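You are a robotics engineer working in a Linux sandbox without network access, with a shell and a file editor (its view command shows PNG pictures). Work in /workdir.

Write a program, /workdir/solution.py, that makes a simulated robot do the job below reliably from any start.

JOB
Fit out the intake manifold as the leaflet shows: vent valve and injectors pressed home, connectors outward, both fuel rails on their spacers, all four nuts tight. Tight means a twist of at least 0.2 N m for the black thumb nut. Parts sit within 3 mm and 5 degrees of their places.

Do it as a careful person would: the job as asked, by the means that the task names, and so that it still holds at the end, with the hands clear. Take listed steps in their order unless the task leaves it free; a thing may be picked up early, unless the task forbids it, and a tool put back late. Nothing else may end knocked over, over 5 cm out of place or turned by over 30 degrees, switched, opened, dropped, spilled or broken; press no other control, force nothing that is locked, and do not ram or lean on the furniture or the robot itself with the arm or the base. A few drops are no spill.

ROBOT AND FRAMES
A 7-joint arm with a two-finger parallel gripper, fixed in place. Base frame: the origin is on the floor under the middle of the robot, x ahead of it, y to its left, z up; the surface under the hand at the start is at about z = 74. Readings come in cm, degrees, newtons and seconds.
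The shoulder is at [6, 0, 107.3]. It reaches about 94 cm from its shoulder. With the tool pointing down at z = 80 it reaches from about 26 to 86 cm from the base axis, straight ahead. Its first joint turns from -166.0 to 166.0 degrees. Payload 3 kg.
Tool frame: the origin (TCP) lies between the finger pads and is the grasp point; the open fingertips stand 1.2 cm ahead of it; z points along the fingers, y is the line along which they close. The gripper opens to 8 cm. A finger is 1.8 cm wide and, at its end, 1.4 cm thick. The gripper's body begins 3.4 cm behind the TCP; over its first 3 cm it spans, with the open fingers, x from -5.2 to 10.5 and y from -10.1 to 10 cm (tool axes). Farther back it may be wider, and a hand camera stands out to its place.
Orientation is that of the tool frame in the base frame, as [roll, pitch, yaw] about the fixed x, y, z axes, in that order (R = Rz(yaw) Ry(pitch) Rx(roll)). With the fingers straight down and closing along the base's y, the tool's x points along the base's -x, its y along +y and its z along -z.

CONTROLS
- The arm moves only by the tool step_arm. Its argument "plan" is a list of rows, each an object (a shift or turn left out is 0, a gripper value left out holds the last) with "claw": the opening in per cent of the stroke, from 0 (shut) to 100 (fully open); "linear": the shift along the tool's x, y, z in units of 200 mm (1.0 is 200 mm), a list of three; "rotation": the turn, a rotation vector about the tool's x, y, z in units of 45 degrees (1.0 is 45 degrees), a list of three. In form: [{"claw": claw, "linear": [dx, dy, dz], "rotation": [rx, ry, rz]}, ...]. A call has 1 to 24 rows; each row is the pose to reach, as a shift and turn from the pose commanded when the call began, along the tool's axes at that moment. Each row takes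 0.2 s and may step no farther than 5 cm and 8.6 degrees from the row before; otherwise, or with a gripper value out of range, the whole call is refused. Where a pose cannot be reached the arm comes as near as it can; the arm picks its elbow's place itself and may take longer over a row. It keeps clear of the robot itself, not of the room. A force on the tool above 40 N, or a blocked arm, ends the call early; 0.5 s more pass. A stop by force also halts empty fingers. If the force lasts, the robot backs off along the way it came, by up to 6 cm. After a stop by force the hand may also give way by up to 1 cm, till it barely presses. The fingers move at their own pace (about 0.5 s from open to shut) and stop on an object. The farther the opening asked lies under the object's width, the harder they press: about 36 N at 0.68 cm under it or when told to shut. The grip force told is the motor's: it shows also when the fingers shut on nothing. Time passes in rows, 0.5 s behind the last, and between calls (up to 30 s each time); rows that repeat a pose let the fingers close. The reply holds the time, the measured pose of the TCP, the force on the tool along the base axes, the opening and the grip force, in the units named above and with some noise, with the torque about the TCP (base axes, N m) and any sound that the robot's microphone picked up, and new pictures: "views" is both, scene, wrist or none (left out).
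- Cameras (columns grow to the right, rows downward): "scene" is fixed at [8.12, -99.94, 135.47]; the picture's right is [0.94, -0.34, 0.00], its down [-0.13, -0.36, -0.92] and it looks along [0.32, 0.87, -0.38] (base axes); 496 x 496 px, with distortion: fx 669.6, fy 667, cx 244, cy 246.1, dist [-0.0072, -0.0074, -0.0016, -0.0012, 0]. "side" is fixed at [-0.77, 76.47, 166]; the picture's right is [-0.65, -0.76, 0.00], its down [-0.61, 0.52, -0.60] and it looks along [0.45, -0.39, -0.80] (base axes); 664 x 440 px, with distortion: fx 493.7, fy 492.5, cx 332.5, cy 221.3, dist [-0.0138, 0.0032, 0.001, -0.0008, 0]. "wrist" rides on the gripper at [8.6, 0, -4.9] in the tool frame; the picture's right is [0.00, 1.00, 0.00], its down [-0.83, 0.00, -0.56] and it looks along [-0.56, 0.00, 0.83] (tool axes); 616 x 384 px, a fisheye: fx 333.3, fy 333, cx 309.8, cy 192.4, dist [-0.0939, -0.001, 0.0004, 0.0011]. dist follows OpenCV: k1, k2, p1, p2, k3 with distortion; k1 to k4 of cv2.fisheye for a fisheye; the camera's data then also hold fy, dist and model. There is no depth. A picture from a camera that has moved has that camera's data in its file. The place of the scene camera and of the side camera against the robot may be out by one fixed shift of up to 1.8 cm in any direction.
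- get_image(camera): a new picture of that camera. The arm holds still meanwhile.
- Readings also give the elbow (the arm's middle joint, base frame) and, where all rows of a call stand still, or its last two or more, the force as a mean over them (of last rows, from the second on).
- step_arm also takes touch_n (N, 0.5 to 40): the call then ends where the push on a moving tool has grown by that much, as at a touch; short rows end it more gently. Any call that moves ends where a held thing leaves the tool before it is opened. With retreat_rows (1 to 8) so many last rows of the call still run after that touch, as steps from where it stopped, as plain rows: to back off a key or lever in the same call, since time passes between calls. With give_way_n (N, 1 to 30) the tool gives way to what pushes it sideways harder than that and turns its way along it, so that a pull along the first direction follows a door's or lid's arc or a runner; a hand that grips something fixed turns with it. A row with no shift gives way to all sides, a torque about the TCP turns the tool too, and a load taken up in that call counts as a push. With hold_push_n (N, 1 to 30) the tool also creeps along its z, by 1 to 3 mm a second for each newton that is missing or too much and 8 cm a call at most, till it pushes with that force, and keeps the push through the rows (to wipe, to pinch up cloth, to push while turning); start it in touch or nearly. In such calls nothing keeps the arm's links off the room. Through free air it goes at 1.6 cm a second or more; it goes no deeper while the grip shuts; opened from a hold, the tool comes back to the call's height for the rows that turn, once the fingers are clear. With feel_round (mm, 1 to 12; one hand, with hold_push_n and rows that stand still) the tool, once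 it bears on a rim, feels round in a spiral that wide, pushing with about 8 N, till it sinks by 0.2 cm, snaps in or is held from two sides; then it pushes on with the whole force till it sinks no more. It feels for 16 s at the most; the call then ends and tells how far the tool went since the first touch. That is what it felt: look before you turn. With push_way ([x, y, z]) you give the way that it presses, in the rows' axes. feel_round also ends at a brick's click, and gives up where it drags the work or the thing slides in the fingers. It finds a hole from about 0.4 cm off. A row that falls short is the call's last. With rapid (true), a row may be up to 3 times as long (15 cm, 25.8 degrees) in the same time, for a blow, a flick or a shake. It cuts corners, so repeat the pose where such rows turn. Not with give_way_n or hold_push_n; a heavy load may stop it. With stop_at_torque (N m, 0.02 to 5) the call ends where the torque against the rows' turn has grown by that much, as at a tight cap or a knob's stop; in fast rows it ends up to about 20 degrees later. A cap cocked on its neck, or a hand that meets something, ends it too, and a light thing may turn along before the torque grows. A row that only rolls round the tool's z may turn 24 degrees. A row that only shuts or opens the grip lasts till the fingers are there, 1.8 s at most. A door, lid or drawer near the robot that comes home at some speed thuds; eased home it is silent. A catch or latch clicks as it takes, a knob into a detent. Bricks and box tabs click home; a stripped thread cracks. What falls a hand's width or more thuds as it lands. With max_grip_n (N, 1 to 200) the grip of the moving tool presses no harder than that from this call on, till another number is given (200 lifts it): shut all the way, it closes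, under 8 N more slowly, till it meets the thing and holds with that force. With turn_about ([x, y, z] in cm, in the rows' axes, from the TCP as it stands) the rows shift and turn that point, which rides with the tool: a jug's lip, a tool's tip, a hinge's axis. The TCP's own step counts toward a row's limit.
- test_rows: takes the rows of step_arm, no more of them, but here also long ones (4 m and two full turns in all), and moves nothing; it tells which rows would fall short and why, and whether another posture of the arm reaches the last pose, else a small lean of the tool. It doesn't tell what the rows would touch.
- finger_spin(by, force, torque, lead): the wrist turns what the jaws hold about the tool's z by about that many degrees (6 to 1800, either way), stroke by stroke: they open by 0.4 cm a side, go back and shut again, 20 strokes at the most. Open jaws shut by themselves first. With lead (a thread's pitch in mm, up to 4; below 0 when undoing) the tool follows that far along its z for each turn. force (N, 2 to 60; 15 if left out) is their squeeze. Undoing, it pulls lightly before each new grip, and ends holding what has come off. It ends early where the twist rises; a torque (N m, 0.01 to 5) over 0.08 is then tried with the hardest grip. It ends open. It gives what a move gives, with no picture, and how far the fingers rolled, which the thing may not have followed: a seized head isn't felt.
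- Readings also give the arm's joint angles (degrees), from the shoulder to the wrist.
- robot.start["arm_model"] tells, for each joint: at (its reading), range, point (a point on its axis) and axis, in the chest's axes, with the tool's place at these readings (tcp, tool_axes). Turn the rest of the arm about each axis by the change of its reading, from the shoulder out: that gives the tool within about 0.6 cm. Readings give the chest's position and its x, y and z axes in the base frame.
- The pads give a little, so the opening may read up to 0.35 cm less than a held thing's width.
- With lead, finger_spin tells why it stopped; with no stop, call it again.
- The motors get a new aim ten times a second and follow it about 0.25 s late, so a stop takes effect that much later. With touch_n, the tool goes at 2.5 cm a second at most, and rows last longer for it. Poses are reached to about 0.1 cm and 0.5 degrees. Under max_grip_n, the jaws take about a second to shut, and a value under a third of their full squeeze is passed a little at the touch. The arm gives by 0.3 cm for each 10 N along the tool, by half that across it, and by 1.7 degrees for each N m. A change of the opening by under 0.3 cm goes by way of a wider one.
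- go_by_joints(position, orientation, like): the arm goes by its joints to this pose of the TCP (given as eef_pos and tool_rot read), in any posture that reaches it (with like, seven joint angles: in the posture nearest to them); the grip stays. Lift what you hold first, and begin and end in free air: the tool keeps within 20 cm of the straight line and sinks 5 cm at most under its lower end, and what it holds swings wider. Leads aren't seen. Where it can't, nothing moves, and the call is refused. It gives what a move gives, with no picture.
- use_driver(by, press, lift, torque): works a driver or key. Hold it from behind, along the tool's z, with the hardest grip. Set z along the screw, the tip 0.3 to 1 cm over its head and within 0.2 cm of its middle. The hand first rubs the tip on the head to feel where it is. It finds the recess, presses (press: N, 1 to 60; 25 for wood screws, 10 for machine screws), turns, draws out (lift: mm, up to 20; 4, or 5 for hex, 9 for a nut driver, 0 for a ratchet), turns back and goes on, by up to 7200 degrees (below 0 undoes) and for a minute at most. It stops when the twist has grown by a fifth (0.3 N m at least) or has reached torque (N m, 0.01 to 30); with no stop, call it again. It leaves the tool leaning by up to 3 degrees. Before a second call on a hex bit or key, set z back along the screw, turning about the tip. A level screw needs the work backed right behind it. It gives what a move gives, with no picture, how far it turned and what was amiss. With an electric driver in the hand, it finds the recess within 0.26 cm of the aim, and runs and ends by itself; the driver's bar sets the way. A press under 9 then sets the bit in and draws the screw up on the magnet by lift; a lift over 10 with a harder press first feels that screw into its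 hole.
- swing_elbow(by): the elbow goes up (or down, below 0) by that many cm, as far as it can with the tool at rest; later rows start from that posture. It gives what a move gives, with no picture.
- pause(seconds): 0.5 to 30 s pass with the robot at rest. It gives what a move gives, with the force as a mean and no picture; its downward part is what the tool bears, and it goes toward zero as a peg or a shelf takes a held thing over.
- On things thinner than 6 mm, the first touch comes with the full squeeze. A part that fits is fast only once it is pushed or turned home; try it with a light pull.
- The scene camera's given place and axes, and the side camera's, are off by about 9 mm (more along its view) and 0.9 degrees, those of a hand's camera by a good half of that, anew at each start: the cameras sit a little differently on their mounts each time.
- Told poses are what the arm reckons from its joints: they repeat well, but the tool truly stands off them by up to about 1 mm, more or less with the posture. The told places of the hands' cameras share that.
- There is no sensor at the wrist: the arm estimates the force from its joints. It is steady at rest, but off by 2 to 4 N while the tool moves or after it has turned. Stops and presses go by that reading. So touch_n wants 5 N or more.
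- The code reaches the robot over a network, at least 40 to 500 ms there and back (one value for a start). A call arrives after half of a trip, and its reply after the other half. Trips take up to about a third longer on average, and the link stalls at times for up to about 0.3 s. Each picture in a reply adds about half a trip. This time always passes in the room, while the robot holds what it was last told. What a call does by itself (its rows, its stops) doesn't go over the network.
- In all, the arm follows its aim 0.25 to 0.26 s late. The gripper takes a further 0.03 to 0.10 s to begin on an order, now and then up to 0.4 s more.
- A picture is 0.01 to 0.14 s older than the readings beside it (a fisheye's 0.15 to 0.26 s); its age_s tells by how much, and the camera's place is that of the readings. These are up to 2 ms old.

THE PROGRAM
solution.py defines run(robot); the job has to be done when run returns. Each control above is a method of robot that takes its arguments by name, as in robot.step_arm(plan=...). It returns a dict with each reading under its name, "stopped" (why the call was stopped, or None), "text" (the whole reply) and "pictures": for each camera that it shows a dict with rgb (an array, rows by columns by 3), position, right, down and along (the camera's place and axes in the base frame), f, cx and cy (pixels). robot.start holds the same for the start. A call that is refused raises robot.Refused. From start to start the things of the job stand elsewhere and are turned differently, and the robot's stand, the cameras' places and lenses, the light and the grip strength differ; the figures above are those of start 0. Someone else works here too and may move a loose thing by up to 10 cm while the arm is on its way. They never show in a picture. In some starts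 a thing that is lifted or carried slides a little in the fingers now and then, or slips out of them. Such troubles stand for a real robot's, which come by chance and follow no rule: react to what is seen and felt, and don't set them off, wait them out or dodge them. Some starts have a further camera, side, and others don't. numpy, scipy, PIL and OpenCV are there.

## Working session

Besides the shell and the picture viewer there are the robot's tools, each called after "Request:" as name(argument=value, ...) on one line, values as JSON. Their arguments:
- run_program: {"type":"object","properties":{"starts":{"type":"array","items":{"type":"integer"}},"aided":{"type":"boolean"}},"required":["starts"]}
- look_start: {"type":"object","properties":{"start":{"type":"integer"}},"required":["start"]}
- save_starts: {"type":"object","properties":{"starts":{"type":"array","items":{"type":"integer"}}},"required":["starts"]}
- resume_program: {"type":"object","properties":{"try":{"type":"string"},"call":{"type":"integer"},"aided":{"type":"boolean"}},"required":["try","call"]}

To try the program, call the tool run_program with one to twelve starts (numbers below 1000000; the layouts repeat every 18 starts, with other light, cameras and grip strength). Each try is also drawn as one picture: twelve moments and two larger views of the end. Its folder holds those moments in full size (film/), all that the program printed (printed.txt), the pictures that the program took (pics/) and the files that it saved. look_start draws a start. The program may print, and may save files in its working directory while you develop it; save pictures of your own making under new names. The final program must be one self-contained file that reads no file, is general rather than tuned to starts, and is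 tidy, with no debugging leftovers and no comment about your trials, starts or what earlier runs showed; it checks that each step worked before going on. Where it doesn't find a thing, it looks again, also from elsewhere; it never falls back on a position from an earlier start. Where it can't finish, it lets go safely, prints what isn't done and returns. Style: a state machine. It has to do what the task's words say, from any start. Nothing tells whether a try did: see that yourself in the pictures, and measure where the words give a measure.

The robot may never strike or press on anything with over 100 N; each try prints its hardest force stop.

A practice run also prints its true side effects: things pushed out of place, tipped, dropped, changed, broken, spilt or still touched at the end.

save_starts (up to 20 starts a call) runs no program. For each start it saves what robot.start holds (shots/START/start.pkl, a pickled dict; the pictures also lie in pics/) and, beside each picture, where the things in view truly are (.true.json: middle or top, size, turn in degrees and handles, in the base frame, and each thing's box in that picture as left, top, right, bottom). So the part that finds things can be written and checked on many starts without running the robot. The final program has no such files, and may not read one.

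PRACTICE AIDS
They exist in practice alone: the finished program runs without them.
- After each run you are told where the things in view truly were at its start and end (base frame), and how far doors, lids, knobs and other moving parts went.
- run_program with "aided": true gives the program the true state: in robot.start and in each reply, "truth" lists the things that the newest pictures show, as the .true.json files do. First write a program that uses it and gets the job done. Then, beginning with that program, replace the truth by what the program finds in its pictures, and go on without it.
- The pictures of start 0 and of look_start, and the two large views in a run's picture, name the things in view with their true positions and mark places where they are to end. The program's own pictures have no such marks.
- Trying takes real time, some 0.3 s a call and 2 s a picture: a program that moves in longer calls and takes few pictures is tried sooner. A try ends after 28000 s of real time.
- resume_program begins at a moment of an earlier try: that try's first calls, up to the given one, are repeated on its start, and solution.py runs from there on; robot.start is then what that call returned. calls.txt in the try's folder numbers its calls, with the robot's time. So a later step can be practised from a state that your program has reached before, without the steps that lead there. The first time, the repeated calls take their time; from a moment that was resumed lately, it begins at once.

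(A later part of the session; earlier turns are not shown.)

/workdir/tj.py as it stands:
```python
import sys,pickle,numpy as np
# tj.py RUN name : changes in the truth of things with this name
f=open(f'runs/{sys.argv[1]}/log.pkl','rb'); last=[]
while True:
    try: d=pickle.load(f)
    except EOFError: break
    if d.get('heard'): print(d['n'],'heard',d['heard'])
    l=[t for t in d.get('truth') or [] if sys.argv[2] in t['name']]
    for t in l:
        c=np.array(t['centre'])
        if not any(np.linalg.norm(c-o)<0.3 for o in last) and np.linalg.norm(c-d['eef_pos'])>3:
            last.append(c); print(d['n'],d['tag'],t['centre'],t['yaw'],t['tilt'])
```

```bash
cd /workdir && cat src/g_plan.py
```

```text
# --------------------------------------------------------------------------- planning

Grasp = collections.namedtuple("Grasp", "cost pose width opening direct")
Placing = collections.namedtuple("Placing", "cost seat pose")

GRIP_HEIGHT = {INJECTOR: 3.95, VALVE: 2.7, SPACER: 2.4, NUT: 1.85, RAIL: 1.6}
SLACK = 0.45  # how far each finger opens to let go
STEEP = 42    # a part that slants more than this is righted by its top end
CARRY = 8.0   # the added cost of a grasp that serves only to move a part to a better place
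ELBOW_OUT = np.array([-45, -22, 65, -5, 60, 20, -35])  # from a tightly folded posture, to the side where the forearm has room
PROBE = [(0, 0, 4, 0.1, 0.1, 4)]  # an upright needle, for telling how far things stand from a place


def slant(hold):
    """By how much a held part is turned, between the pads, from hanging along the fingers."""
    return np.degrees(np.arctan2(-hold.axis[0], -hold.axis[2]))


def pivoted(hold, degrees):
    """The held part after it has turned between the pads to this slant."""
    return hold.turned(turn(EY, degrees - slant(hold)), hold(hold.local(0.2 * UP) * UP))


def top_first(shape, hold):
    """A spacer has no top of its own: the end nearer the hand serves."""
    return hold @ Pose(SPACER.height * UP, UPENDED) if shape is SPACER and hold.axis[2] > 0 else hold


def squared(shape, hold):
    """A held part once its faces, its ends or its flanks lie flat on the pads."""
    k = abs(hold.R[1]).argmax()
    across = hold.R[:, k] * np.sign(hold.R[1, k]) if shape is RAIL or k == 2 else EY - hold.axis * hold.axis[1]
    return hold.turned(swing(across, EY), np.zeros(3))


def aligned(shape, hold, target, tool):
    """The tool pose that brings a held part to target; for a round part the one turned least from tool."""
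    if shape.round:
        held = tool @ hold
        target = Pose(target.p, swing(held.axis, target.axis) @ held.R)
    return target @ hold.inverse()


def is_shoved(thing, grasp):
    """A rail is lifted only by its middle; from elsewhere it is rolled or dragged."""
    return thing.shape is RAIL and abs(thing.pose.local(grasp.pose.p)[0]) > 3.4


def trailing(head, tail, step, count):
    """The motions of a long thing whose head is drawn on, step by step, while its tail trails."""
    motions = [Pose()]
    for _ in range(count):
        at, behind = motions[-1]([head, tail])
        motions.append(motions[-1].turned(turn(UP, heading(at + step - behind) - heading(at - behind)), at).shifted(step))
    return motions


class Planner:
    """Chooses poses and paths that the arm reaches and that keep clear of what is known."""

    def __init__(self, world, arm):
        self.world, self.arm, self.chain = world, arm, arm.chain
        self.failed = []  # tool poses at which something did not work

    def room(self, poses, boxes, skipped=()):
        return np.minimum(clearance(poses, boxes, self.world.others(*skipped)), lowest(poses, boxes) - self.world.bench)

    def laden_room(self, poses, gap, thing, hold):
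        """Room for the hand together with what it may hold."""
        gaps = self.room(poses, hand_boxes(gap), [thing])
        return np.minimum(gaps, self.room([o @ hold for o in poses], thing.shape.boxes, [thing])) if hold else gaps

    def arm_room(self, q):
        """The gap between the wrist with the forearm and the things, in these postures."""
        _, _, points, axes = self.chain.forward(q)
        poses = [Pose(p, np.c_[np.cross(y, z), y, z]) for p, y, z in zip(points[:, 5], axes[:, 5], -axes[:, 4])]
        return self.room(poses, np.array([[0, 3.8, 0, 3, 9, 4.8], [0, 3.8, 13, 4.8, 9, 16]]))

    def effort(self, poses, lift=0):
        """The cost of being at these poses, and so far above: strain, the turn to get there, and failures there."""
        q, strain = self.chain.inverse(poses)
        if lift:
            strain = np.maximum(strain, self.chain.inverse([o.shifted(lift * UP) for o in poses])[1])
        cost = np.where(self.arm_room(q) > 0.5, 2 * strain + abs(q[:, 6] - self.arm.joints[6]) / 900, np.inf)
        p, R = stack(poses)
        for pose in self.failed:
            alike = 1.8 * (np.einsum("nij,ij->n", R, pose.R) > 2.85) + 1.5 * (abs(R[:, :, 1] @ pose.R[:, 1]) > 0.95)
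            cost += alike * (norm(p - pose.p) < 2)
        return cost

    def tightness(self, poses, gap, skipped, lifts=(0.6, 2.0, 4.0, 7.0)):
        """The cost of narrow room for the hand at these poses and above them; infinite where there is none."""
        boxes = hand_boxes(gap)
        above = np.min([self.room([o.shifted(lift * UP) for o in poses], boxes, skipped) for lift in lifts], 0)
        return np.where(np.minimum(self.room(poses, boxes, skipped), above) > 0.1, 4 * ramp(above, 0.85, 0) ** 2, np.inf)

    def tracks(self, sweep):
        """Ways with the ends and turns of a sweep: itself, and lanes over, before and behind the manifold."""
        yield sweep
        a, b = self.world.frame.local([sweep[0].p, sweep[-1].p])
        for lane in (0, -3, 3, -16, 16, 18, a[1], b[1]):
            corners = self.world.frame([a, *((np.clip(u, -26, 26), lane, z) for u, _, z in (a, b)), b])
            gone = np.r_[0, np.cumsum(norm(np.diff(corners, axis=0)) + 1e-6)]
            places = np.transpose([np.interp(np.linspace(0, gone[-1], len(sweep)), gone, along) for along in corners.T])
            yield [Pose(p, o.R) for p, o in zip(places, sweep)]

    def raised(self, track, floors, clear):
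        """A path over the track, as little above the floors as is clear, with a rise and a descent at its ends."""
        heights, blocked = np.array(floors), np.arange(len(track))
        while len(blocked):
            poses = [track[k].shifted((heights[k] + more - track[k].p[2]) * UP) for k in blocked for more in (0, 3)]
            blocked = blocked[~clear(poses).reshape(-1, 2).all(1)]
            heights[blocked] += 0.8
        gone = np.cumsum([0] + [d + a / 8 for d, a in (a.apart(b) for a, b in zip(track, track[1:]))])
        heights = np.max(heights - 0.9 * np.maximum(0, abs(gone - gone[:, None]) - 1.5), 1)
        across = [o.shifted((z - o.p[2]) * UP) for o, z in zip(track, heights)]
        up, down = ([track[k].toward(across[k], share) for share in np.arange(10) / 10] for k in (0, -1))
        return up + across + down[::-1]

    def hazard(self, path, shape, hold):
        """How likely a part that fell from this path would be lost, off the bench or down between the runners."""
        held = [o @ hold for o in path]
        middles = np.array([o(shape.middle) for o in held])
        u, v, _ = abs(self.world.frame.local(middles)).T
        over_plenum = (u < 20) & (v < 5)
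        bounce = 1 + 0.35 * np.maximum(0, lowest(held, shape.boxes) - self.world.bench - LEDGE[2] * over_plenum)
        to_runners = np.where(over_plenum, 5 - v, 4 * np.hypot(np.maximum(0, u - 18), np.maximum(0, v - 12)))
        to_runners *= ramp(norm(level(middles - self.world.frame(VENT))), 0, 4.5)  # the valve would turn it aside
        to_edge = np.array([self.world.margin(p) for p in middles])
        spans = [max(d, a / 3) for d, a in (a.apart(b) for a, b in zip(path, path[1:]))]
        return spans @ (0.02 + 0.5 * np.exp(-to_runners / bounce) + np.exp(-np.maximum(0, to_edge) / bounce))[1:]

    def route(self, goal, gap, thing=None, hold=None):
        """A clear path to goal. A part is carried low, and where a fall would do least harm."""
        room = functools.partial(self.laden_room, gap=gap, thing=thing, hold=hold)
        boxes, margin, (sweep, postures) = hand_boxes(gap), 1.2 if hold else 1.8, self.arm.sweep(goal)
        if not sweep:
            raise Setback("out of reach")
        gaps = room(sweep)
        if np.all(np.array(goal.apart(sweep[0])) < (5, 45)) and gaps.min() > max(0.3, min(margin, *gaps[[0, -1]] - 0.1)):
            return sweep
        heights = stack(sweep)[0][:, 2]
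        under = np.minimum(lowest(sweep, boxes), lowest([o @ hold for o in sweep], thing.shape.boxes) if hold else np.inf)
        floors = heights - under + self.world.bench + (2.5 if hold else 5)
        kept = [0, -1] if hold else slice(None)
        floors[kept] = np.maximum(floors, heights)[kept]
        options = []
        for track in self.tracks(sweep):
            path = self.raised(track, floors, lambda poses: room(poses) > margin)
            q, strain = self.chain.inverse(path[10:-10:2], postures[::2])
            cost = np.sum(20 * np.isinf(strain) + 100 * (self.arm_room(q) < 0.3) + (q[:, 5] < 8))  # a straight wrist may flip
            options.append((cost + (self.hazard(path, thing.shape, hold) if hold else 0), path))
            if options[-1][0] == 0:
                break
        return min(options, key=first)[1]

    def leap(self, goal, thing, hold):
        """A pose over goal, with its posture, to go to by the joints where rows would leave the arm twisted; or None."""
        arm, usual = self.arm, self.chain.inverse([goal])[0][0]
        flipped, folded = abs(arm.joints[4]) > 90 and abs(arm.joints[4] - usual[4]) > 90, usual[3] > self.chain.high[3]
        adrift = arm.joints[2] < 20 if folded else abs(arm.joints[2]) > 25 or abs(arm.joints[6] - usual[6]) > 90
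        if not flipped and (thing or not adrift):
            return None
        highs = [goal.shifted(max(0, arm.aim.p[2] - goal.p[2]) * UP)]
        highs += [o.shifted(more * UP) for o in highs * int(flipped or folded) + [arm.aim] * int(flipped) for more in (6, 15)]
        ends, strains = self.chain.inverse(highs)
        if folded:
            ends = self.chain.inverse(highs, ends + ELBOW_OUT)[0]
        for high, end in itertools.compress(zip(highs, ends), strains < (3 if flipped or folded else 1)):
            postures = np.linspace(arm.joints, end, 40)
            p, R = self.chain.forward(postures)[:2]
            gaps = self.laden_room(list(map(Pose, p, R)), arm.gap, thing, hold)
            if (gaps.min() > (gaps[0] - 0.1 if flipped else 1.9) and self.arm_room(postures).min() > 1.9
                    and norm(p - np.linspace(p[0], p[-1], 40)).max() < 17 and p[:, 2].min() > min(p[[0, -1], 2]) - 4):
                return high, end
        return None

    def viewpoint(self, target, distance, turned=0, lean=8, skipped=()):
        """A pose for a picture of target, as near as can be to the given turn from facing outward and lean."""
        options = [(abs(more) / 30 + extra / 25 + back / 8,
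                    viewpoint(target, distance + back, heading(target - self.chain.shoulder) + turned + more, lean + extra))
                   for more in (0, -30, 30, -60, 60, -120, 120, 180) for extra in (0, 10, 20, 30, 40) for back in (0, 6, 14)]
        costs, poses = zip(*options)
        costs = costs + self.effort(poses) + 100 * (self.room(poses, hand_boxes(8)) < 1.9)
        costs += [6 * self.world.hidden((o @ CAMERA).p, target + 0.7 * sphere(6), skipped).mean() for o in poses]
        if costs.min() > 99:
            raise Setback("no place to look from")
        return poses[costs.argmin()]

    def way_out(self, gap, thing, hold):
        """The direction in which the hand, with what it holds, gets clear most easily."""
        now = self.arm.aim

        def room(way):
            path = [now.shifted(way * far) for far in (0.7, 1.5, 2.5, 4)]
            return np.minimum(0.6, self.laden_room(path, gap, thing, hold)).sum() + way[2]

        return max([UP, -now.axis, *unit(UP + 0.6 * circle(8))], key=room)

    def closings(self, thing, direct):
        """Directions in which the fingers may close on a thing, each with a cost."""
        R, axis = thing.pose.R, thing.pose.axis
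        if thing.shape is RAIL:  # across its faces, or along it on an ear
            ways = [(0, R @ turn(EX, face + roll) @ EY) for roll in range(-20, 21, 5) for face in ((0,) if direct else (0, 90))]
            ways += [(abs(yaw) / 15 + abs(roll) / 20, turn(np.cross(UP, R[:, 0]), roll) @ turn(UP, yaw) @ R[:, 0])
                     for yaw in (0, -15, 15) for roll in (0, -12, 12) if not direct]
        elif not direct:
            yaws = np.r_[heading(self.world.frame.R[:, 0]) + np.arange(0, 180, 15), heading(axis), heading(axis) + 90]
            ways = [(2 * abs(np.sin(2 * np.radians(angle(way, axis)))), way) for way in (turn(UP, yaw) @ EX for yaw in yaws)]
        elif thing.shape is INJECTOR:
            ways = [((off / 13) ** 2, R @ turn(UP, off) @ EY) for off in (-15, -10, -5, 0, 5, 10, 15)]
            ways += [(0.6 + (off / 25) ** 2, R @ turn(UP, off) @ EX) for off in (-20, -10, 0, 10, 20)]
        else:
            start = unit(np.cross(axis, UP if abs(axis[2]) < 0.98 else self.world.frame.R[:, 0]))
            ways = [(0, turn(axis, degrees) @ start) for degrees in range(0, 180, 15)]
        return [(cost + 3.5 * abs(way[2]), side * way) for cost, way in ways for side in (-1, 1) if abs(way[2]) < 0.55]

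    def grip_places(self, thing, R, direct):
        """Where on a thing the tool may stand, each with a cost."""
        shape, height = thing.shape, GRIP_HEIGHT[thing.shape]
        if shape is RAIL:
            if abs(R[:, 1] @ thing.pose.R[:, 0]) > 0.7:
                spots = [(out, ear + [0, -out, 0.4]) for ear in EARS for out in (0.1, 0.45)]
            else:
                spots = [(x * x / 3, shape.core + x * EX) for x in np.arange(-2.8, 3, 0.7)]
                spots += [(0, shape.core + side * x * EX) for x in np.arange(4, 20, 1.4) for side in (-1, 1) if not direct]
            return [(cost + rise, thing.pose(spot) + (0.4 + rise) * UP) for cost, spot in spots for rise in (0, 0.4, 0.8)]
        heights = [height]
        if shape is SPACER:
            heights = [shape.core[2] + (height - shape.core[2]) * round(thing.pose.axis[2])]
        if not direct:
            heights = [shape.core[2]] + [z for z in np.arange(0.6, shape.height, 0.9) if abs(thing.pose.axis @ R[:, 1]) < 0.8]
        rises = (0, 0.2, 0.4, 0.6, 0.85) + (1.1, 1.35) * int(shape is SPACER and abs(thing.pose.axis[2]) > 0.9)
        spots = [z * UP for z in heights] + [height * UP + out * EY for out in (2.15, 2.7) if shape is INJECTOR and not direct]
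        return [(1.5 * rise ** 2 + 3 * abs(x) + (not direct) * norm(spot - height * UP) / 3, thing.pose(spot) + rise * UP + x * R[:, 0])
                for spot in spots for rise in rises for x in ((0,) if direct and not shape.round else (0, -0.45, 0.45))]

    def grasp_options(self, thing, direct):
        """Costs and poses, cheapest first."""
        options = []
        for (cost, way), pitch in itertools.product(self.closings(thing, direct), range(-40, 51 if direct else 71, 10)):
            z = turn(way, pitch) @ unit(way * way[2] - UP)
            R = np.c_[np.cross(way, z), way, z]
            for more, place in self.grip_places(thing, R, direct):
                askew = direct and slant(top_first(thing.shape, Pose(place, R).inverse() @ thing.pose))
                more += (askew / 120) ** 4 if thing.shape is INJECTOR else abs(askew) / 40
                options.append((cost + more + (pitch / 45) ** 2 + CARRY * (not direct), Pose(place, R)))
< truncated lines 248-254 >
...0, False), {}
        for direct in (True, False) if seats else (False,):
            options = self.grasp_options(thing, direct) if direct or best.cost > CARRY else []
            while options and options[0][0] < best.cost - 0.15 * (best.cost % CARRY if best.pose else 0):
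                batch, options = [self.enclose(cloud, *option, direct) for option in options[:150]], options[150:]
                for grasp in self.feasible(thing, [grasp for grasp in batch if grasp], best.cost):
                    if grasp.cost < best.cost:
                        dragged = is_shoved(thing, grasp) and abs(grasp.pose.R[:, 1] @ thing.pose.R[:, 0]) < 0.7
                        key = direct, dragged or grasp.pose.R.round(2).tobytes(), round(thing.pose.local(grasp.pose.p)[0] / 6)
                        if key not in verdicts:
                            verdicts[key] = self.outlook(thing, grasp, seats)
                        best = min(best, grasp._replace(cost=grasp.cost + verdicts[key], direct=direct and verdicts[key] < CARRY), key=first)
        return best if best.pose else None

    @staticmethod
    def enclose(cloud, cost, pose, direct):
        """The grasp with the fingers evenly about what lies between them."""
        x, y, z = pose.local(cloud[norm(cloud - pose.p) < 8]).T
        padded, sure = (y[(abs(x) < 0.9 - rim) & (abs(z - 0.2) < 1 - rim)] for rim in (0, 0.3))
        passed = y[(abs(x) < 1.1) & (z < 1.3)]
        if len(padded) and np.ptp(padded) > 1.1 and not np.any((abs(x) < 2.2) & (z < -3.2)):
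            middle = (padded.min() + padded.max()) / 2
            cost += 2 * (not direct) * ramp(np.ptp(passed) - np.ptp(np.r_[middle, sure]), 0.2, 0.9)  # held by the pads' rims only
            if abs(passed - middle).max() < 3.75:
                return Grasp(cost, pose.shifted(middle * pose.R[:, 1]), np.ptp(padded), 2 * abs(passed - middle).max(), direct)
        return None

    def feasible(self, thing, grasps, limit):
        """Those of the grasps that are in reach and have room, with their openings; cheapest first."""
        sized, found = collections.defaultdict(list), []
        gaps = self.room([g.pose for g in grasps], hand_boxes(0)[6:], [thing]) if grasps else []
        for (grasp, gap), (slack, cost) in itertools.product(zip(grasps, gaps), ((0.7, 0), (0.45, 0.4), (0.22, 1.2))):
            if gap > 0.1 and grasp.cost + cost < limit:
                sized[min(8.0, round(5 * grasp.opening + 10 * slack) / 5)].append(grasp._replace(cost=grasp.cost + cost))
        for opening, group in sized.items():
            boxes = hand_boxes(opening)
            group = list(itertools.compress(group, self.room([g.pose for g in group], boxes[:6], [thing]) > 0.1))
            if group:
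                poses = [g.pose for g in group]
                way_in = np.min([self.room([o.shifted(-back * o.axis) for o in poses], boxes, [thing]) for back in (1.5, 3.5, 7)]
                                + [clearance(poses, boxes[7:], [thing]) - 0.1], 0)
                costs = np.minimum(self.tightness(poses, opening, [thing]), 2.5 + 4 * ramp(way_in, 0.85, 0) ** 2)
                costs[way_in < 0.1] = np.inf
                found += [g._replace(cost=g.cost + cost, opening=opening) for g, cost in zip(group, costs) if g.cost + cost < limit]
        efforts = np.maximum(*(self.effort([g.pose.shifted(-back * g.pose.axis) for g in found]) for back in (0, 7))) if found else []
        return sorted((g._replace(cost=g.cost + effort) for g, effort in zip(found, efforts) if np.isfinite(effort)), key=first)

    def outlook(self, thing, grasp, seats):
        """What it would cost to fit a thing, or else to set it down, after this grasp."""
        hold = top_first(thing.shape, grasp.pose.inverse() @ thing.pose)
        if is_shoved(thing, grasp):
            return 0.5 * self.shoving(thing, grasp.pose)[0]
        if thing.shape is RAIL:
            return 0.5 * self.placing(thing, squared(RAIL, hold), seats).cost if grasp.direct else 3
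        cost = 0.5 * self.righting(thing, hold, seats)[0] if grasp.direct else np.inf
        if cost >= CARRY:
            cost = CARRY * grasp.direct + 0.5 * self.lowered(thing.shape, hold, grasp.pose, grasp.width)[0]
        before, after = clearance([thing.pose, grasp.pose @ squared(thing.shape, hold)], thing.shape.boxes, self.world.others(thing), 0.0)
        return cost + 3 * ramp(before - after, 0.2, 0.6)  # the fingers would swing it into a neighbour

    def righting(self, thing, hold, seats):
        """The cost of fitting a held part, and the slant to which it has to be turned next, if any."""
        options, now = [(self.placing(thing, hold, seats).cost, None)], slant(hold)
        cocked = thing.shape is INJECTOR and 0.5 < abs(hold.R[1, 1]) < 0.972  # it would roll off its connector's edge
        propped = thing.shape is INJECTOR and hold.R[2, 1] > 0.45             # its connector would catch on the ledge
        if thing.shape in (INJECTOR, VALVE, SPACER) and options[0][0] > 1.2:
            if STEEP <= abs(now) < 118 and not propped:
                aim = np.sign(now) * (18 if thing.shape is INJECTOR else 28)
                options.append((self.righting(thing, pivoted(hold, aim), seats)[0] + 1, aim))
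            for aim in (0, -12, 12, -28, 28, -37, 37) if abs(now) < STEEP and not cocked else ():
                strokes = np.ceil(abs(aim - now) / 35)
                if abs(aim - now) > 7 and min(options, key=first)[0] > strokes + 2 * (abs(aim) > 12):
                    options.append((self.placing(thing, pivoted(hold, aim), seats).cost + strokes, now + (aim - now) / strokes))
        return min(options, key=first)

    def placing(self, thing, hold, seats):
        """The best seat and tool pose for a held part."""
        yaws = range(0, 360, 15 if thing.shape.round else 360)
        options = [(seat, self.world.frame @ seat.pose @ Pose(R=turn(UP, yaw)) @ hold.inverse()) for seat in seats for yaw in yaws]
        poses, tilt = [pose for _, pose in options], angle(hold.axis, -UP)
        if tilt > 62:
            return Placing(np.inf, None, None)
        x, y, z = hold(thing.shape.points).T
        gap = np.ptp(np.r_[0, y[(abs(x) < 1) & (z < 1.3)]]) + 2 * SLACK
        stud = [self.world.manifold] * (thing.shape in (SPACER, NUT))
        cramped = np.array([seat.cramped for seat, _ in options])  # such seats go first, while there is a choice
        costs = self.effort(poses, seats[0].depth + 2.4) + self.tightness(poses, gap, [thing] + stud)
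        costs += (tilt / 35) ** 2 + 1.6 * (cramped.max() - cramped)
        if stud:
            ways = norm(stack(poses)[0] - thing.middle) / 25
            costs += np.where(clearance(poses, hand_boxes(gap), stud) > 0.1, ways - ways.min(), np.inf)
        return Placing(costs.min(), *options[costs.argmin()])

    def straddling(self, grips, skipped):
        """The best opening and pose, from openings with their poses that are given in order of preference."""
        options = []
        for rank, (gap, poses) in enumerate(grips):
            options += zip(3 * rank + self.effort(poses, 2.5) + self.tightness(poses, gap, skipped), itertools.repeat(gap), poses)
        cost, gap, pose = min(options, key=first)
        if not np.isfinite(cost):
            raise Setback("no room above a fitted part")
        return gap, pose

    def stroke(self, thing, hold, degrees):
        """A path along which the plenum's blind end turns a lightly held part to this slant."""
        before, side = slant(hold), np.sign(slant(hold) - degrees)
        holds = [pivoted(hold, now) for now in np.linspace(before, degrees, 8)]
        if abs(before) < STEEP:  # sideways, with its foot against the wall
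            R, path = turn(EY, 8 - side * degrees) @ hand_down(90 - 90 * side), []
            for turned in holds:
                points, foot = turned(thing.shape.points) @ R.T, R @ turned.p
                edge = min(foot[2] + 1.1, -1.5)
                path.append(Pose(LEDGE - [points[points[:, 2] < edge, 0].min(initial=0), foot[1], edge], R))
            start = path[0].shifted(1.2 * EX)
        else:  # downward, with its top end on the edge
            R = hand_down(90 + 90 * side)
            points = hold(thing.shape.points) @ R.T
            touch = -points[points[:, 0] < -1, 2].min(initial=0)
            path = [Pose(LEDGE + [1.3, -(R @ hold(thing.shape.core))[1], z], R) for z in np.linspace(touch, -2.3, 8)]
            start = path[0].shifted(1.2 * UP)
        options = []
        for aside in (0, -1.8, 1.8, -3.6, 3.6):
            poses = [self.world.frame @ o.shifted(aside * EY) for o in [start] + path]
            gap = min(self.room(poses, hand_boxes(self.arm.gap), [thing, self.world.casting]).min(),
                      self.room([o @ h for o, h in zip(poses[1:], holds)], thing.shape.boxes, [thing, self.world.casting]).min())
            if gap > 0.1 and np.isfinite(self.chain.inverse(poses)[1]).all():
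                options.append((min(gap, 1) - abs(aside) / 20, poses))
        if not options:
            raise Setback(f"no way to right the {thing.shape.name}")
        return max(options, key=first)[1]

    def lowered(self, shape, hold, now, gap):
        """The tool pose, pitched from now, that best stands the held part on the bench, with its cost."""
        options, boxes = [], hand_boxes(gap + 1.5)
        now = now.turned(swing(now.R[:, 1], level(now.R[:, 1])), now.p)
        for pitch in range(-100, 101, 10) if shape is not RAIL else range(-50, 51, 2):
            tool = now.turned(turn(now.R[:, 1], pitch), now.p)
            held = tool @ hold
            foot, hand = held(shape.points)[:, 2].min(), lowest([tool], boxes)[0] - 0.25
            askew = min(angle(held.R[2], rest[2]) for rest in shape.rests) * (1 + 4 * (shape is RAIL))
            askew += angle(held.axis, UP) * shape.round * (1 + (shape is NUT))
            options.append((3 * max(0, foot - hand) + askew / 30 + (angle(tool.axis, -UP) / 50) ** 4,
                            tool.shifted((self.world.bench - min(foot, hand)) * UP)))
        return min(options, key=first)

    def free_place(self, thing, hold):
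        """A tool pose that sets the held part down in an open place within easy reach."""
        world, low = self.world, self.lowered(thing.shape, hold, self.arm.aim, self.arm.gap)[1]
        spots = [world.frame([u, v, 0]) for u in range(-56, 57, 2) for v in range(-24, 31, 2)]
        spots = [Pose(p) for p in spots if world.margin(p) > 5 and 33 < norm(level(p - self.chain.shoulder)) < 74]
        others = world.others(thing)
        merit = clearance(spots, PROBE, others, 7.0) + clearance(spots, PROBE, [world.casting] + world.loose(LEAFLET), 14.0) / 2
        merit += [min(15, world.margin(o.p)) / 2.5 - norm(o.p - low.p) / 25 for o in spots]
        merit -= [3 * any(norm(level(o.p - failed.p)) < 12 for failed in self.failed[-4:]) for o in spots]
        foot = level(low(hold(thing.shape.middle))) + world.bench * UP
        options = [(abs(yaw) / 200 - merit[k], low.turned(turn(UP, yaw), foot).shifted(spots[k].p - foot))
                   for k in np.argsort(-merit)[:150:3] for yaw in range(-180, 180, 30)]
        costs, poses = zip(*options)
        costs = costs + self.effort(poses) + self.tightness([o.shifted(0.3 * UP) for o in poses], self.arm.gap + 1.5, [thing])
        costs += 100 * (clearance([o @ hold for o in poses], thing.shape.boxes, others) < 0.8)
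        if thing.shape is RAIL:
            overhang = [max(0, 2 - min(map(world.margin, o(hold(RAIL.blocks[-2:, :3]))))) for o in poses]
            costs += 2 * (self.awkwardness(thing, [o @ hold for o in poses]) + overhang)
        if costs.min() > 50:
            raise Setback("no free place")
        return poses[costs.argmin()]

    def awkwardness(self, rail, places):
        """Roughly what it would cost, in each of these places, to take a rail by its middle or to roll it upright."""
        rolled = places[0].axis[2] < 0.7
        if rolled:
            grips = [Pose(level(ear) + (self.world.bench + 3) * UP, hand_down(heading(o.R[:, 0]) - 90) @ turn(EY, pitch))
                     for o in places for ear in o(EARS) for pitch in (-20, 20, 60)]
        else:
            grips = [Pose(o(RAIL.core) + 0.9 * UP, hand_down(heading(o.R[:, 0]) + yaw) @ turn(EX, roll))
                     for o in places for yaw in (0, 180) for roll in (0, -12, 12)]
        reach = norm(level(stack(grips)[0] - self.chain.shoulder))
        gaps = clearance(grips, hand_boxes(4), self.world.others(rail), 3.0)
        costs = np.minimum(6, self.effort(grips)) + (3 - gaps) / 2 + 4 * ramp(gaps, 1, 0) + np.maximum(0, abs(reach - 55) - 20) / 3
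        return costs.reshape(len(places), -1, 3 if rolled else 1).max(2).min(1)

    def shoving(self, rail, tool):
        """The cost and the tool's path for rolling a rail upright by an ear, or for dragging it into easy reach."""
        def passable(motions):
            poses = [(motion @ tool).shifted(0.3 * UP) for motion in motions]
            return poses[:leading(np.isfinite(self.effort(poses)) & (self.room(poses, hand_boxes(2.6), [rail]) > 0.1))]

        pose, others, options = rail.pose, self.world.others(rail), [(np.inf, [])]
        rolled, x = pose.axis[2] < 0.7, pose.local(tool.p)[0]
        if rolled and abs(tool.R[:, 1] @ pose.R[:, 0]) > 0.7:
            edge = pose([0, RAIL.blocks[0, 4], RAIL.height * (pose.axis[2] < -0.7)])
            path = passable([Pose().turned(turn(pose.R[:, 0], degrees), edge) for degrees in range(0, 81, 5)])
            return 17 - len(path) if len(path) > 12 else np.inf, path
        tail = pose(-170 / np.copysign(abs(x) + 0.5, x) * EX)  # the point that stays still under a sideways push
        least = clearance([pose], RAIL.boxes, others, 0.5)[0] - 0.15, min(8, self.world.margin(pose.p) - 0.5)
        for way in circle(8) @ turn(UP, -heading(pose.R[:, 0])):
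            motions = trailing(tool.p, tail, 1.3 * way, 20)
            places = [motion @ pose for motion in motions]
            gaps = np.c_[clearance(places, RAIL.boxes, others), [self.world.margin(o.p) for o in places]]
            path = passable(motions[:leading(np.all(gaps > least, 1))])
            costs = self.awkwardness(rail, places[:len(path) + 1]) + 8 * rolled
            options += [(costs[k] + k / 12, path[:k + 1]) for k in range(2, len(path))]
        return min(options, key=first)

    def hemmed_in(self, thing, seats):
        """Whether a part would be hard to take once these seats are filled."""
        fitted = [Thing(seat.shape, self.world.frame @ seat.pose) for seat in seats]
        if clearance([Pose(thing.middle)], PROBE, fitted, 12.0)[0] > 11:
            return False
        now = self.grasp(thing, [])
        self.world.things += fitted
        later = now and self.grasp(thing, [], now.cost + 3)
        self.world.things = self.world.others(*fitted)
        return not later
```

```bash
cd /workdir && python3 tj.py 035_start175 "fuel injector" 2>&1 | tail -30 | cut -c1-220; sed -n 268,280p runs/035_start175/calls.txt | cut -c1-250; ls runs/035_start175 runs/035_start175/pics | head -30
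```

```text
0 start [66.9, 4.1, 74.9] -11.0 90
0 start [80.3, 21.2, 74.9] 7.0 90
0 start [63.9, 18.3, 74.9] 70.0 90
29 heard snap
53 heard snap
59 FIT [62.0, -22.7, 82.3] 94.0 0
96 heard snap
101 FIT [62.0, -11.6, 82.3] 89.0 0
125 heard snap
130 FIT [62.0, -0.4, 82.3] 90.0 0
140 RIGHT [74.9, -11.7, 74.9] -82.0 90
162 heard snap
167 FIT [40.0, -22.8, 82.3] -89.0 0
182 MOVE_ASIDE [45.1, 37.9, 74.9] -178.0 90
194 heard thud
194 RIGHT [72.5, -11.2, 74.9] 175.0 90
210 MOVE_ASIDE [57.0, 38.0, 74.9] 69.0 90
233 heard snap
236 FIT [40.0, -0.4, 82.3] -90.0 0
273 heard thud, thud, thud
273 FIT [32.5, -71.7, 4.9] -141.0 35
274 heard thud
274 RECOVER [42.6, -93.8, 0.9] 24.0 90
337 heard snap
341 FIT [40.0, -11.6, 82.3] -90.0 0
355 MOVE_ASIDE [60.8, 38.1, 74.9] -20.0 90
379 heard snap
384 FIT [40.0, 10.8, 82.3] -93.0 0
391 heard pop
393 heard snap
268 713.2 s step_arm
269 714.5 s step_arm
270 717.3 s step_arm
271 718.1 s step_arm
272 719.7 s step_arm
273 726.2 s step_arm
274 727.2 s step_arm
275 728.6 s step_arm
276 733.7 s go_by_joints
277 735.4 s step_arm
278 738.7 s go_by_joints
279 740.4 s step_arm
280 743.4 s step_arm
runs/035_start175:
calls.txt
film
film.png
fits.pkl
log.pkl
log.txt
pics
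printed.txt
solution.py
states.pkl

runs/035_start175/pics:
000_scene.json
000_scene.png
000_side.json
000_side.png
000_wrist.json
000_wrist.png
001_wrist.json
001_wrist.png
002_wrist.json
002_wrist.png
004_wrist.json
004_wrist.png
007_wrist.json
007_wrist.png
008_wrist.json
008_wrist.png
009_wrist.json
```

```bash
cd /workdir && cat src/h_hand.py
```

```text
# ----------------------------------------------------------------------------- skills

EMPTY = 0.9   # fingers closer than this hold nothing
RAIL_WIDTH = 2.19
INJECTOR_WIDTH = 3.505  # over its connector
THREAD = 0.1  # the studs' pitch
TORQUE = 0.23  # N m: what a nut needs, and a margin
LIGHT = 3      # a grip in which a part can turn
FIRM = 28      # a grip that slips on a nut well above that twist
PUSH = {VALVE: 18, INJECTOR: 11, SPACER: 6}
CONNECTOR_GRIPS = [  # openings and poses: on the connector's sides, and from its end across the injector
    (3.2, [Pose([0, 1.8, 4.3], turn(EX, pitch) @ hand_down(yaw)) for pitch in (0, -15) for yaw in (-90, 90)]),
    (4.6, [Pose([0, 0.84, 4.3], turn(EY, pitch) @ hand_down(yaw)) for pitch in range(-40, 41, 10) for yaw in (0, 180)])]


class Hand:
    """Looking, fetching and handling. Each skill checks its outcome and raises Setback if it failed."""

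    def __init__(self, arm, sight):
        self.arm, self.sight, self.world = arm, sight, sight.world
        self.planner, self.surveyor = Planner(self.world, arm), Surveyor(sight)
        self.part = self.hold = None  # what is held, and its pose in the tool frame

    def expect(self, ran=True):
        if self.part:
            self.part.pose = self.arm.pose @ self.hold
            if self.arm.gap < EMPTY:
                raise Setback(f"the {self.part.shape.name} slipped out")
        if not ran:
            raise Setback(self.arm.stopped)

    def travel(self, goal, opening=None, **options):
        leap = self.planner.leap(goal, self.part, self.hold)
        if leap:
            self.arm.leap(*leap)
        path = self.planner.route(goal, opening or self.arm.gap, self.part, self.hold)
        arrived = self.arm.glide(path, step=2.6 if self.part else 4.7, opening=opening, **options)
        if not arrived and self.arm.gap > EMPTY:
            self.planner.failed.append(goal)
        self.expect(arrived)

    def shift(self, by, **options):
        self.expect(self.arm.move(self.arm.aim.shifted(by), **options))

    def look(self, target, distance, turned=0, lean=8, skipped=()):
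        self.travel(self.planner.viewpoint(target, distance, turned, lean, skipped), opening=8, rest=2, look=True)
        return self.arm.view

    def search(self, shape, place):
        """Looks about a place for a part that the world lacks. Tells whether one was found."""
        surveyor, views, lacking = self.surveyor, [], self.surveyor.lacking(shape)
        target = level(place) + (self.world.floor(place + 5 * UP) + 2) * UP
        if shape is RAIL:
            surveyor.find_rail([self.look(target, 40, turned, lean) for turned, lean in ((-70, 17), (0, 40), (0, 0), (70, 17))])
        for distance, turns in ((27, (-70, 70)), (38, (20, -150))) * (shape is not RAIL):
            if surveyor.lacking(shape) == lacking:
                views += [self.look(target, distance, turned, 17) for turned in turns]
                surveyor.find_small(shape, views)
        return surveyor.lacking(shape) < lacking

    def confirm(self, thing, view):
        """Refines a loose part's pose with a close picture. Tells whether the part is still there."""
        shape, sight = thing.shape, self.sight
        self.world.things.remove(thing)
        for views in [[view, *thing.views[:2]]] + [[view]] * (shape is not RAIL):
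            if shape is RAIL:
                pose = self.surveyor.refine_rail(thing.pose, views)
            else:
                kept = sight.fit(shape, thing.pose, views, FREE if len(views) > 1 else RESTING)
                score, pose = self.surveyor.identify(shape, thing.pose(shape.mark), views)
                pose = kept if sight.match(shape, kept, views) > score + 0.05 else pose
            score = sight.match(shape, pose, [view])
            note("confirm", len(views), "%.2f" % score, np.round(thing.pose.apart(pose), 2), shape=shape, pose=pose)  #dev
            if score > 0.45 and (shape is not RAIL or self.surveyor.ears_seen(pose, views) > 0.75):
                thing.pose, thing.views = pose, views
                self.world.things.append(thing)
                return True
        return False

    def measure(self, thing, home):
        """Measures how a part sits in its seat. Tells whether it is there at all."""
        shape, sight, own = thing.shape, self.sight, [thing]
        if shape is RAIL:
            views = [self.look(home(ear), 21, 0, lean, own) for ear, leans in zip(EARS, ((45, 0), (0, 45))) for lean in leans]
            pose = sight.fit(shape, home, views, (0.5, 0.5, 1.5, 5, 5, 2), own, home.R, (1.0, 0.5, 0.3, 0.15, 0.1))
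            score, thing.pose = sight.match(shape, pose, views, own), pose
        else:
            views = [self.look(home(shape.middle), 19, 0, lean, own) for lean in (45, 0)]
            groups = [[home @ Pose(rise * UP, turn(UP, yaw)) for rise in (0, 0.6, 1.2)] for yaw in range(0, 360, 360 if shape.round else 15)]
            pose = sight.fit(shape, home, views, (0.2, 0.2, 0.5, 3, 3, 15), own)
            score, thing.pose = max((sight.match(shape, pose, views, own) + 0.03, pose),
                                    sight.choose(shape, groups, views, (0.2, 0.2, 0.5, 3, 3, 15), 2, own), key=first)
        if shape is INJECTOR:  # its turn is read from above alone, since two pictures may disagree about its place
            upright = Pose(thing.pose.p, turn(UP, heading(thing.pose.R[:, 0])))
            pose = sight.fit(shape, upright, views[-1:], (0.3, 0.3, 0.2, 2, 2, 15), own, reaches=(0.3, 0.15, 0.1, 0.1))
            thing.pose = thing.pose @ Pose(R=turn(UP, heading(upright.R.T @ pose.R[:, 0])))
        thing.views = views
        note("check %.2f" % score, np.round(home.local(thing.pose.p), 2), np.round(rotvec(home.R.T @ thing.pose.R), 1), shape=shape, pose=thing.pose)  #dev
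        return score > 0.45

    def approach(self, thing, grasp):
        """Goes up to a thing and returns a close picture of it."""
        before, points = grasp.pose.shifted(-7 * grasp.pose.axis), thing.pose(thing.shape.points)
        if thing.shape is RAIL:
            thing.views = [self.look(ear, 21, skipped=[thing]) for ear in thing.pose(EARS)]
        if self.world.hidden((before @ CAMERA).p, points[norm(points - grasp.pose.p) < 6], [thing]).mean() > 0.4:
            return self.look(grasp.pose.p, 18, skipped=[thing])
        self.travel(before, opening=grasp.opening, rest=2, look=True)
        return self.arm.view

    def pick(self, thing, grasp):
        """Takes hold of a thing. Tells whether it sits in the fingers as planned."""
        arm, before = self.arm, grasp.pose.shifted(-7 * grasp.pose.axis)
        self.travel(before, opening=grasp.opening, rest=1)
        if arm.move(grasp.pose, step=0.5, rest=1, touch_n=7) or norm(arm.pose.p - grasp.pose.p) < 0.5:
            arm.grip(LIGHT)  # slowly first, lest the thing swing round and flick a neighbour away
            arm.grip()
            if arm.gap > EMPTY:
                hold = top_first(thing.shape, arm.pose.inverse() @ thing.pose)
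                self.part, self.hold = thing, squared(RAIL, hold) if thing.shape is RAIL else hold
                return abs(arm.gap - RAIL_WIDTH) < 0.12 if thing.shape is RAIL else abs(arm.gap - grasp.width + 0.1) < 0.45
            arm.open(grasp.opening)
        arm.move(before, step=2)
        raise Setback(f"the fingers did not get hold of the {thing.shape.name}")

    def lift(self):
        self.shift(3 * self.planner.way_out(self.arm.gap, self.part, self.hold), step=0.8)

    def release(self, slack=SLACK):
        """Opens and draws back along the fingers."""
        arm = self.arm
        self.part.pose, self.part.views = arm.pose @ self.hold, ()
        self.part = self.hold = None
        arm.open(min(8, arm.gap + 2 * slack))
        arm.move(arm.aim.shifted(-5.5 * arm.aim.axis), step=1.5)

    def put_down(self):
        """Sets the held part down in an open place."""
        goal = self.planner.free_place(self.part, self.hold)
        self.travel(goal.shifted(3 * UP), rest=1)
        self.arm.move(goal.shifted(0.05 * UP), step=0.35, rest=1, touch_n=9 if self.part.shape is RAIL else 6)
        self.release(0.75)

    def shove(self):
        """Rolls or drags the held rail, stretch by stretch so that the elbow can be kept up, and lets it go."""
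        arm, path = self.arm, self.planner.shoving(self.part, self.arm.aim)[1]
        for stretch in (path[k:k + 4] for k in range(0, len(path), 4)):
            arm.raise_elbow()
            clear = self.planner.arm_room(arm.chain.inverse(stretch, arm.joints)[0]).min() > 0.3
            if not (clear and arm.move(*stretch, step=0.7, rest=1, touch_n=15)):
                break
        self.release()

    def see_hold(self, spread):
        """Measures how the part sits in the fingers; its slant may be off by spread degrees."""
        sight, view, shape, own = self.sight, self.arm.picture(), self.part.shape, [self.part]
        axis = view.tool.R @ self.hold.axis
        across = unit(np.cross(view.tool.R[:, 1], axis))
        axes = np.c_[across, np.cross(axis, across), axis]
        slanted = [view.tool @ pivoted(self.hold, slant(self.hold) + more) for more in range(-spread, spread + 1, 10)]
        if shape is RAIL:  # the pads square it, and nothing in sight marks its length
            poses = [sight.fit(shape, pose, [view], (0.01, 0.07, 0.5, 0.3, 10, 0.01), own, axes) for pose in slanted]
            score, pose = max(((sight.match(shape, pose, [view], own), pose) for pose in poses), key=first)
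            pose = pose @ Pose(EX * (pose.local(view.tool(0.6 * UP)) - self.hold.local(0.6 * UP)))
        else:
            groups = [[pose.shifted(x * across + z * axis) for x in (-0.5, 0, 0.5) for z in (-1, -0.5, 0, 0.5, 1)] for pose in slanted]
            score, pose = sight.choose(shape, groups, [view], (0.3, 0.1, 0.5, 3, 10, 8), 3, own, axes)
            options = [(score - 0.06 * abs(across @ (pose.p - view.tool(self.hold.p))), pose)]
            for give, credit in [(10, 0.04)] + [(0.5, 0.1)] * (shape in (SPACER, NUT) and spread < 30):  # a stub's slant shows poorly
                kept = sight.fit(shape, view.tool @ self.hold, [view], (0.07, 0.1, 0.5, 3, give, 8), own, axes, (0.3, 0.15, 0.1, 0.1))
                options.append((sight.match(shape, kept, [view], own) + credit, kept))
            if shape is NUT:  # it may have been taken up lying otherwise than it seemed to
                options.append(self.surveyor.tumble(shape, view.tool(self.hold(shape.mark)), [view], 0.03, own))
            score, pose = max(options, key=first)
            askew = wrap(2 * heading(pose.R.T @ view.tool.R[:, 1]) - 180) / 2
            if shape is INJECTOR and abs(askew) < 13 and abs(self.arm.width - INJECTOR_WIDTH) < 0.028:
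                pose = pose @ Pose(R=turn(UP, askew))  # the connector's end lies flat on a pad
        note("hold %.2f" % score, np.round(view.tool.local(pose(GRIP_HEIGHT[shape] * UP)), 2), "slant %.1f" % slant(view.tool.inverse() @ pose), np.round(self.hold.apart(view.tool.inverse() @ pose), 2), shape=shape, pose=pose)  #dev
        if score < 0.45:
            raise Setback(f"the {shape.name} does not sit in the fingers as it should")
        self.part.pose, self.hold = pose, view.tool.inverse() @ pose

    def right(self, degrees):
        """Turns the held part between the pads to about this slant."""
        start, *path = self.planner.stroke(self.part, self.hold, degrees)
        self.travel(start, rest=1)
        if 0.05 < INJECTOR_WIDTH - self.arm.width < 0.9:
            raise Setback("the injector is about to roll out of the fingers")
        self.arm.send([self.arm.aim] * 3, opening=0, max_grip_n=LIGHT)
        self.arm.move(*path, step=0.5, rest=1, touch_n=14)
        self.arm.grip()
        self.hold = pivoted(self.hold, degrees)
        clear = self.arm.aim.shifted(0.8 * self.world.frame.R[:, 0])
        self.expect(self.arm.move(clear, Pose(level(clear.p) + start.p * UP, clear.R), step=1.5, rest=3, look=True))
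        self.see_hold(40)

    def line_up(self, placing):
        """Holds the part just over its seat. Returns the tool pose at which it will be home."""
        seat, goal, world = placing.seat, placing.pose, self.world
        above = (seat.depth + 0.9) * UP
        self.travel(goal.shifted(above + 1.5 * UP))
        for _ in range(4):
            self.expect(self.arm.move(goal.shifted(above), step=0.8, rest=3, look=True))
            self.see_hold(20)
            frame = self.sight.fit(MANIFOLD, world.frame, [self.arm.view], (0.15, 0.15, 0.03, 0.01, 0.01, 0.1),
                                   [world.manifold], reaches=(0.25, 0.12, 0.1))
            before, goal = goal, aligned(seat.shape, self.hold, frame @ seat.pose, goal)
            note("line up", np.round(frame(seat.pose.p) - world.frame(seat.pose.p), 2), np.round(before.apart(goal), 2))  #dev
            if self.planner.room([goal], hand_boxes(self.arm.gap)[2:], [self.part])[0] < 0 or angle(goal.axis, -UP) > 62:
                raise Setback(f"the {seat.shape.name} has shifted in the fingers")
            if np.all(np.array(before.apart(goal)) < (0.6, 4)):
                self.expect(self.arm.move(goal.shifted(above - 0.4 * UP), step=0.3, rest=1))
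                note("line err", np.round(self.arm.pose.p - goal.p - above + 0.4 * UP, 2), np.round(rotvec(self.arm.pose.R @ goal.R.T), 2))  #dev
                return goal
        raise Setback(f"the {seat.shape.name} does not keep still in the fingers")

    def feel_in(self):
        self.arm.move(self.arm.aim, rest=3, hold_push_n=8, feel_round=4, push_way=(-self.arm.aim.R[2]).tolist())
        note("felt")  #dev
        self.expect()

    def insert(self, goal, seat):
        """Lowers the part into its bore or onto its stud, feeling for the way if need be. Tells whether it went in."""
        def height():
            return arm.pose.p[2] - goal.p[2]

        arm, shape, sounds = self.arm, seat.shape, len(self.arm.sounds)
        ran = arm.move(goal.shifted((seat.depth - (0.7 if shape is NUT else 0.95)) * UP), step=0.15, rest=1, touch_n=5)
        self.expect()
        if not ran and height() > seat.depth - 0.6:
            self.feel_in()
        if shape in (VALVE, INJECTOR):
            self.press(PUSH[shape])
            return len(arm.sounds) > sounds or height() < 0.1
        if shape is SPACER:
            arm.move(arm.aim.shifted((goal.p[2] + 0.1 - arm.aim.p[2]) * UP), step=0.3, rest=1, touch_n=8)
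            return height() < 3.5
        return height() < 1.2 and norm(level(arm.pose.p - goal.p)) < 0.35

    def thread(self, home, radius):
        """Lowers a rail in circles onto the tips of its studs. Tells whether both have found its ears."""
        arm, rail, goal = self.arm, self.part, home @ self.hold.inverse()
        self.expect(arm.move(goal.shifted(2.8 * UP), step=0.3, rest=2))
        goal = goal.shifted((arm.aim.p - arm.pose.p) * UP)
        rows = [goal.turned(turn(UP, 3.5 * radius * np.sin(0.63 * k)), goal.p).shifted(radius * turn(UP, 52 * k)[0] + z * UP)
                for k, z in enumerate(np.linspace(2.25, 1.8, 21))]
        arm.send(rows + [goal.shifted(1.8 * UP)] * 3, look=True, touch_n=18)
        self.expect()
        self.see_hold(10)
        note("circled", np.round(home.local(rail.pose(EARS)) - EARS, 2).tolist())  #dev
        flat = Pose(level(rail.pose.p) + (home.p[2] + 1.7) * UP, turn(UP, heading(rail.pose.R[:, 0])))
        arm.move(flat @ self.hold.inverse(), step=0.1, rest=3, look=True, touch_n=18)
        self.expect()
        self.see_hold(10)
        note("levelled", np.round(home.local(rail.pose(EARS)) - EARS, 2).tolist(), arm.force)  #dev
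        if (rail.pose(EARS) - home(EARS))[:, 2].max() < 2.05:
            return True
        self.shift(1.6 * UP, step=0.3)
        return False

    def lay(self, goal):
        """Lays a rail on its spacers. It would jam on one stud alone, so it is threaded on both first."""
        def height():
            return self.part.middle[2] - home(RAIL.middle)[2]

        home = goal @ self.hold
        if not any(self.thread(home, radius) for radius in (0.2, 0.25, 0.45, 0.65)):
            return False
        self.arm.move(self.arm.aim.shifted((0.1 - height()) * UP), step=0.15, rest=1, touch_n=8)
        self.expect()
        if height() > 0.5:
            self.feel_in()
        return height() < 0.5

    def press(self, force):
        """Pushes down, by small steps, until the push has grown to this force."""
        arm = self.arm
        for _ in range(20):
            if arm.force[2] > force:
                return
            self.shift(-np.clip((force - arm.force[2]) / 45, 0.08, 0.25) * UP, rest=2)
        raise Setback("the part gives way")

    def straddle(self, thing, point, preferred=()):
        """Sets the fingers about a fitted part: with a preferred grip, or else from above at point. Returns their opening."""
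        plain = [(2 * thing.shape.radius + 1.3, [Pose(point, self.world.frame.R @ hand_down(yaw) @ turn(EY, pitch))
                                                 for yaw in range(0, 360, 15) for pitch in {-lean, lean}])
                 for lean in ((0,) if thing.shape is NUT else (0, 20, 35))]
        opening, goal = self.planner.straddling([*preferred, *plain], [thing] + [self.world.manifold] * (thing.shape is not INJECTOR))
        self.travel(goal.shifted(2.5 * UP), opening=opening, rest=1)
        self.expect(self.arm.move(goal, step=0.5, rest=1, touch_n=7))
        return opening

    def adjust(self, thing, home):
        """Takes a fitted part from above, turns it as its seat wants and presses it home."""
        arm, shape = self.arm, thing.shape
        upright = Pose(level(home.p) + thing.pose.p * UP, turn(UP, heading(thing.pose.R[:, 0])))
        stiff = shape is INJECTOR and thing.seat.fast  # then it turns only by its connector, or once it is eased out
        self.straddle(thing, upright((shape.height if shape is INJECTOR else GRIP_HEIGHT[shape]) * UP),
                      [(opening, [upright @ pose for pose in poses]) for opening, poses in CONNECTOR_GRIPS if stiff])
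        arm.grip()
        if stiff and arm.pose.p[2] > home.p[2] + shape.height - 1:
            self.shift(0.6 * UP, step=0.15, rest=1)
        if not shape.round:
            arm.move(arm.aim.turned(home.R @ upright.R.T, home.p), rest=2)
            arm.move(arm.aim.shifted(level(arm.pose.p - arm.aim.p)), rest=2)
        self.press(PUSH[shape])
        arm.open(arm.gap + 2 * SLACK)
        self.shift(4 * UP, step=1.5)

    def tighten(self, nut, home):
        """Runs a nut down its stud, then turns on until a firm grip slips on it. Tells whether it came tight."""
        def centre():
            if arm.gap < 1.5 * NUT.radius:
                raise Setback("the nut is not on its stud")
            arm.open(opening, max_grip_n=200)
            self.expect(arm.move(Pose(point, swing(arm.aim.axis, -UP) @ arm.aim.R), step=0.5, rest=1))

        arm, point, tight = self.arm, home(GRIP_HEIGHT[NUT] * UP), False
        opening = self.straddle(nut, point)
        arm.grip(LIGHT)
        centre()
        degrees = 360 * np.clip(nut.pose.p[2] - home.p[2] + 0.3, 0.1, 1.2) / THREAD
        while degrees > 30 and not tight:
            reply = arm.call("finger_spin", by=min(degrees, 1800), force=FIRM if degrees < 900 else 15, torque=TORQUE, lead=10 * THREAD)
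            reached = re.search(r"about ([0-9.]+) N m|rose to the torque", arm.stopped or "")
            tight = bool(reached) and float(reached[1] or TORQUE) >= TORQUE
            degrees -= max(reply.get("fingers rolled", 0), 300)
            note("spun", tight, reply.get("fingers rolled"), arm.stopped, np.round(arm.pose.p - point, 2))  #dev
            centre()
        arm.move(arm.aim @ Pose(R=turn(UP, min(0, arm.chain.high[6] - 100 - arm.joints[6]))))
        arm.grip(FIRM)
        arm.move(arm.aim @ Pose(R=turn(UP, 80)))
        arm.open(opening)
        self.shift(5 * UP, step=1.5)
        return tight
```

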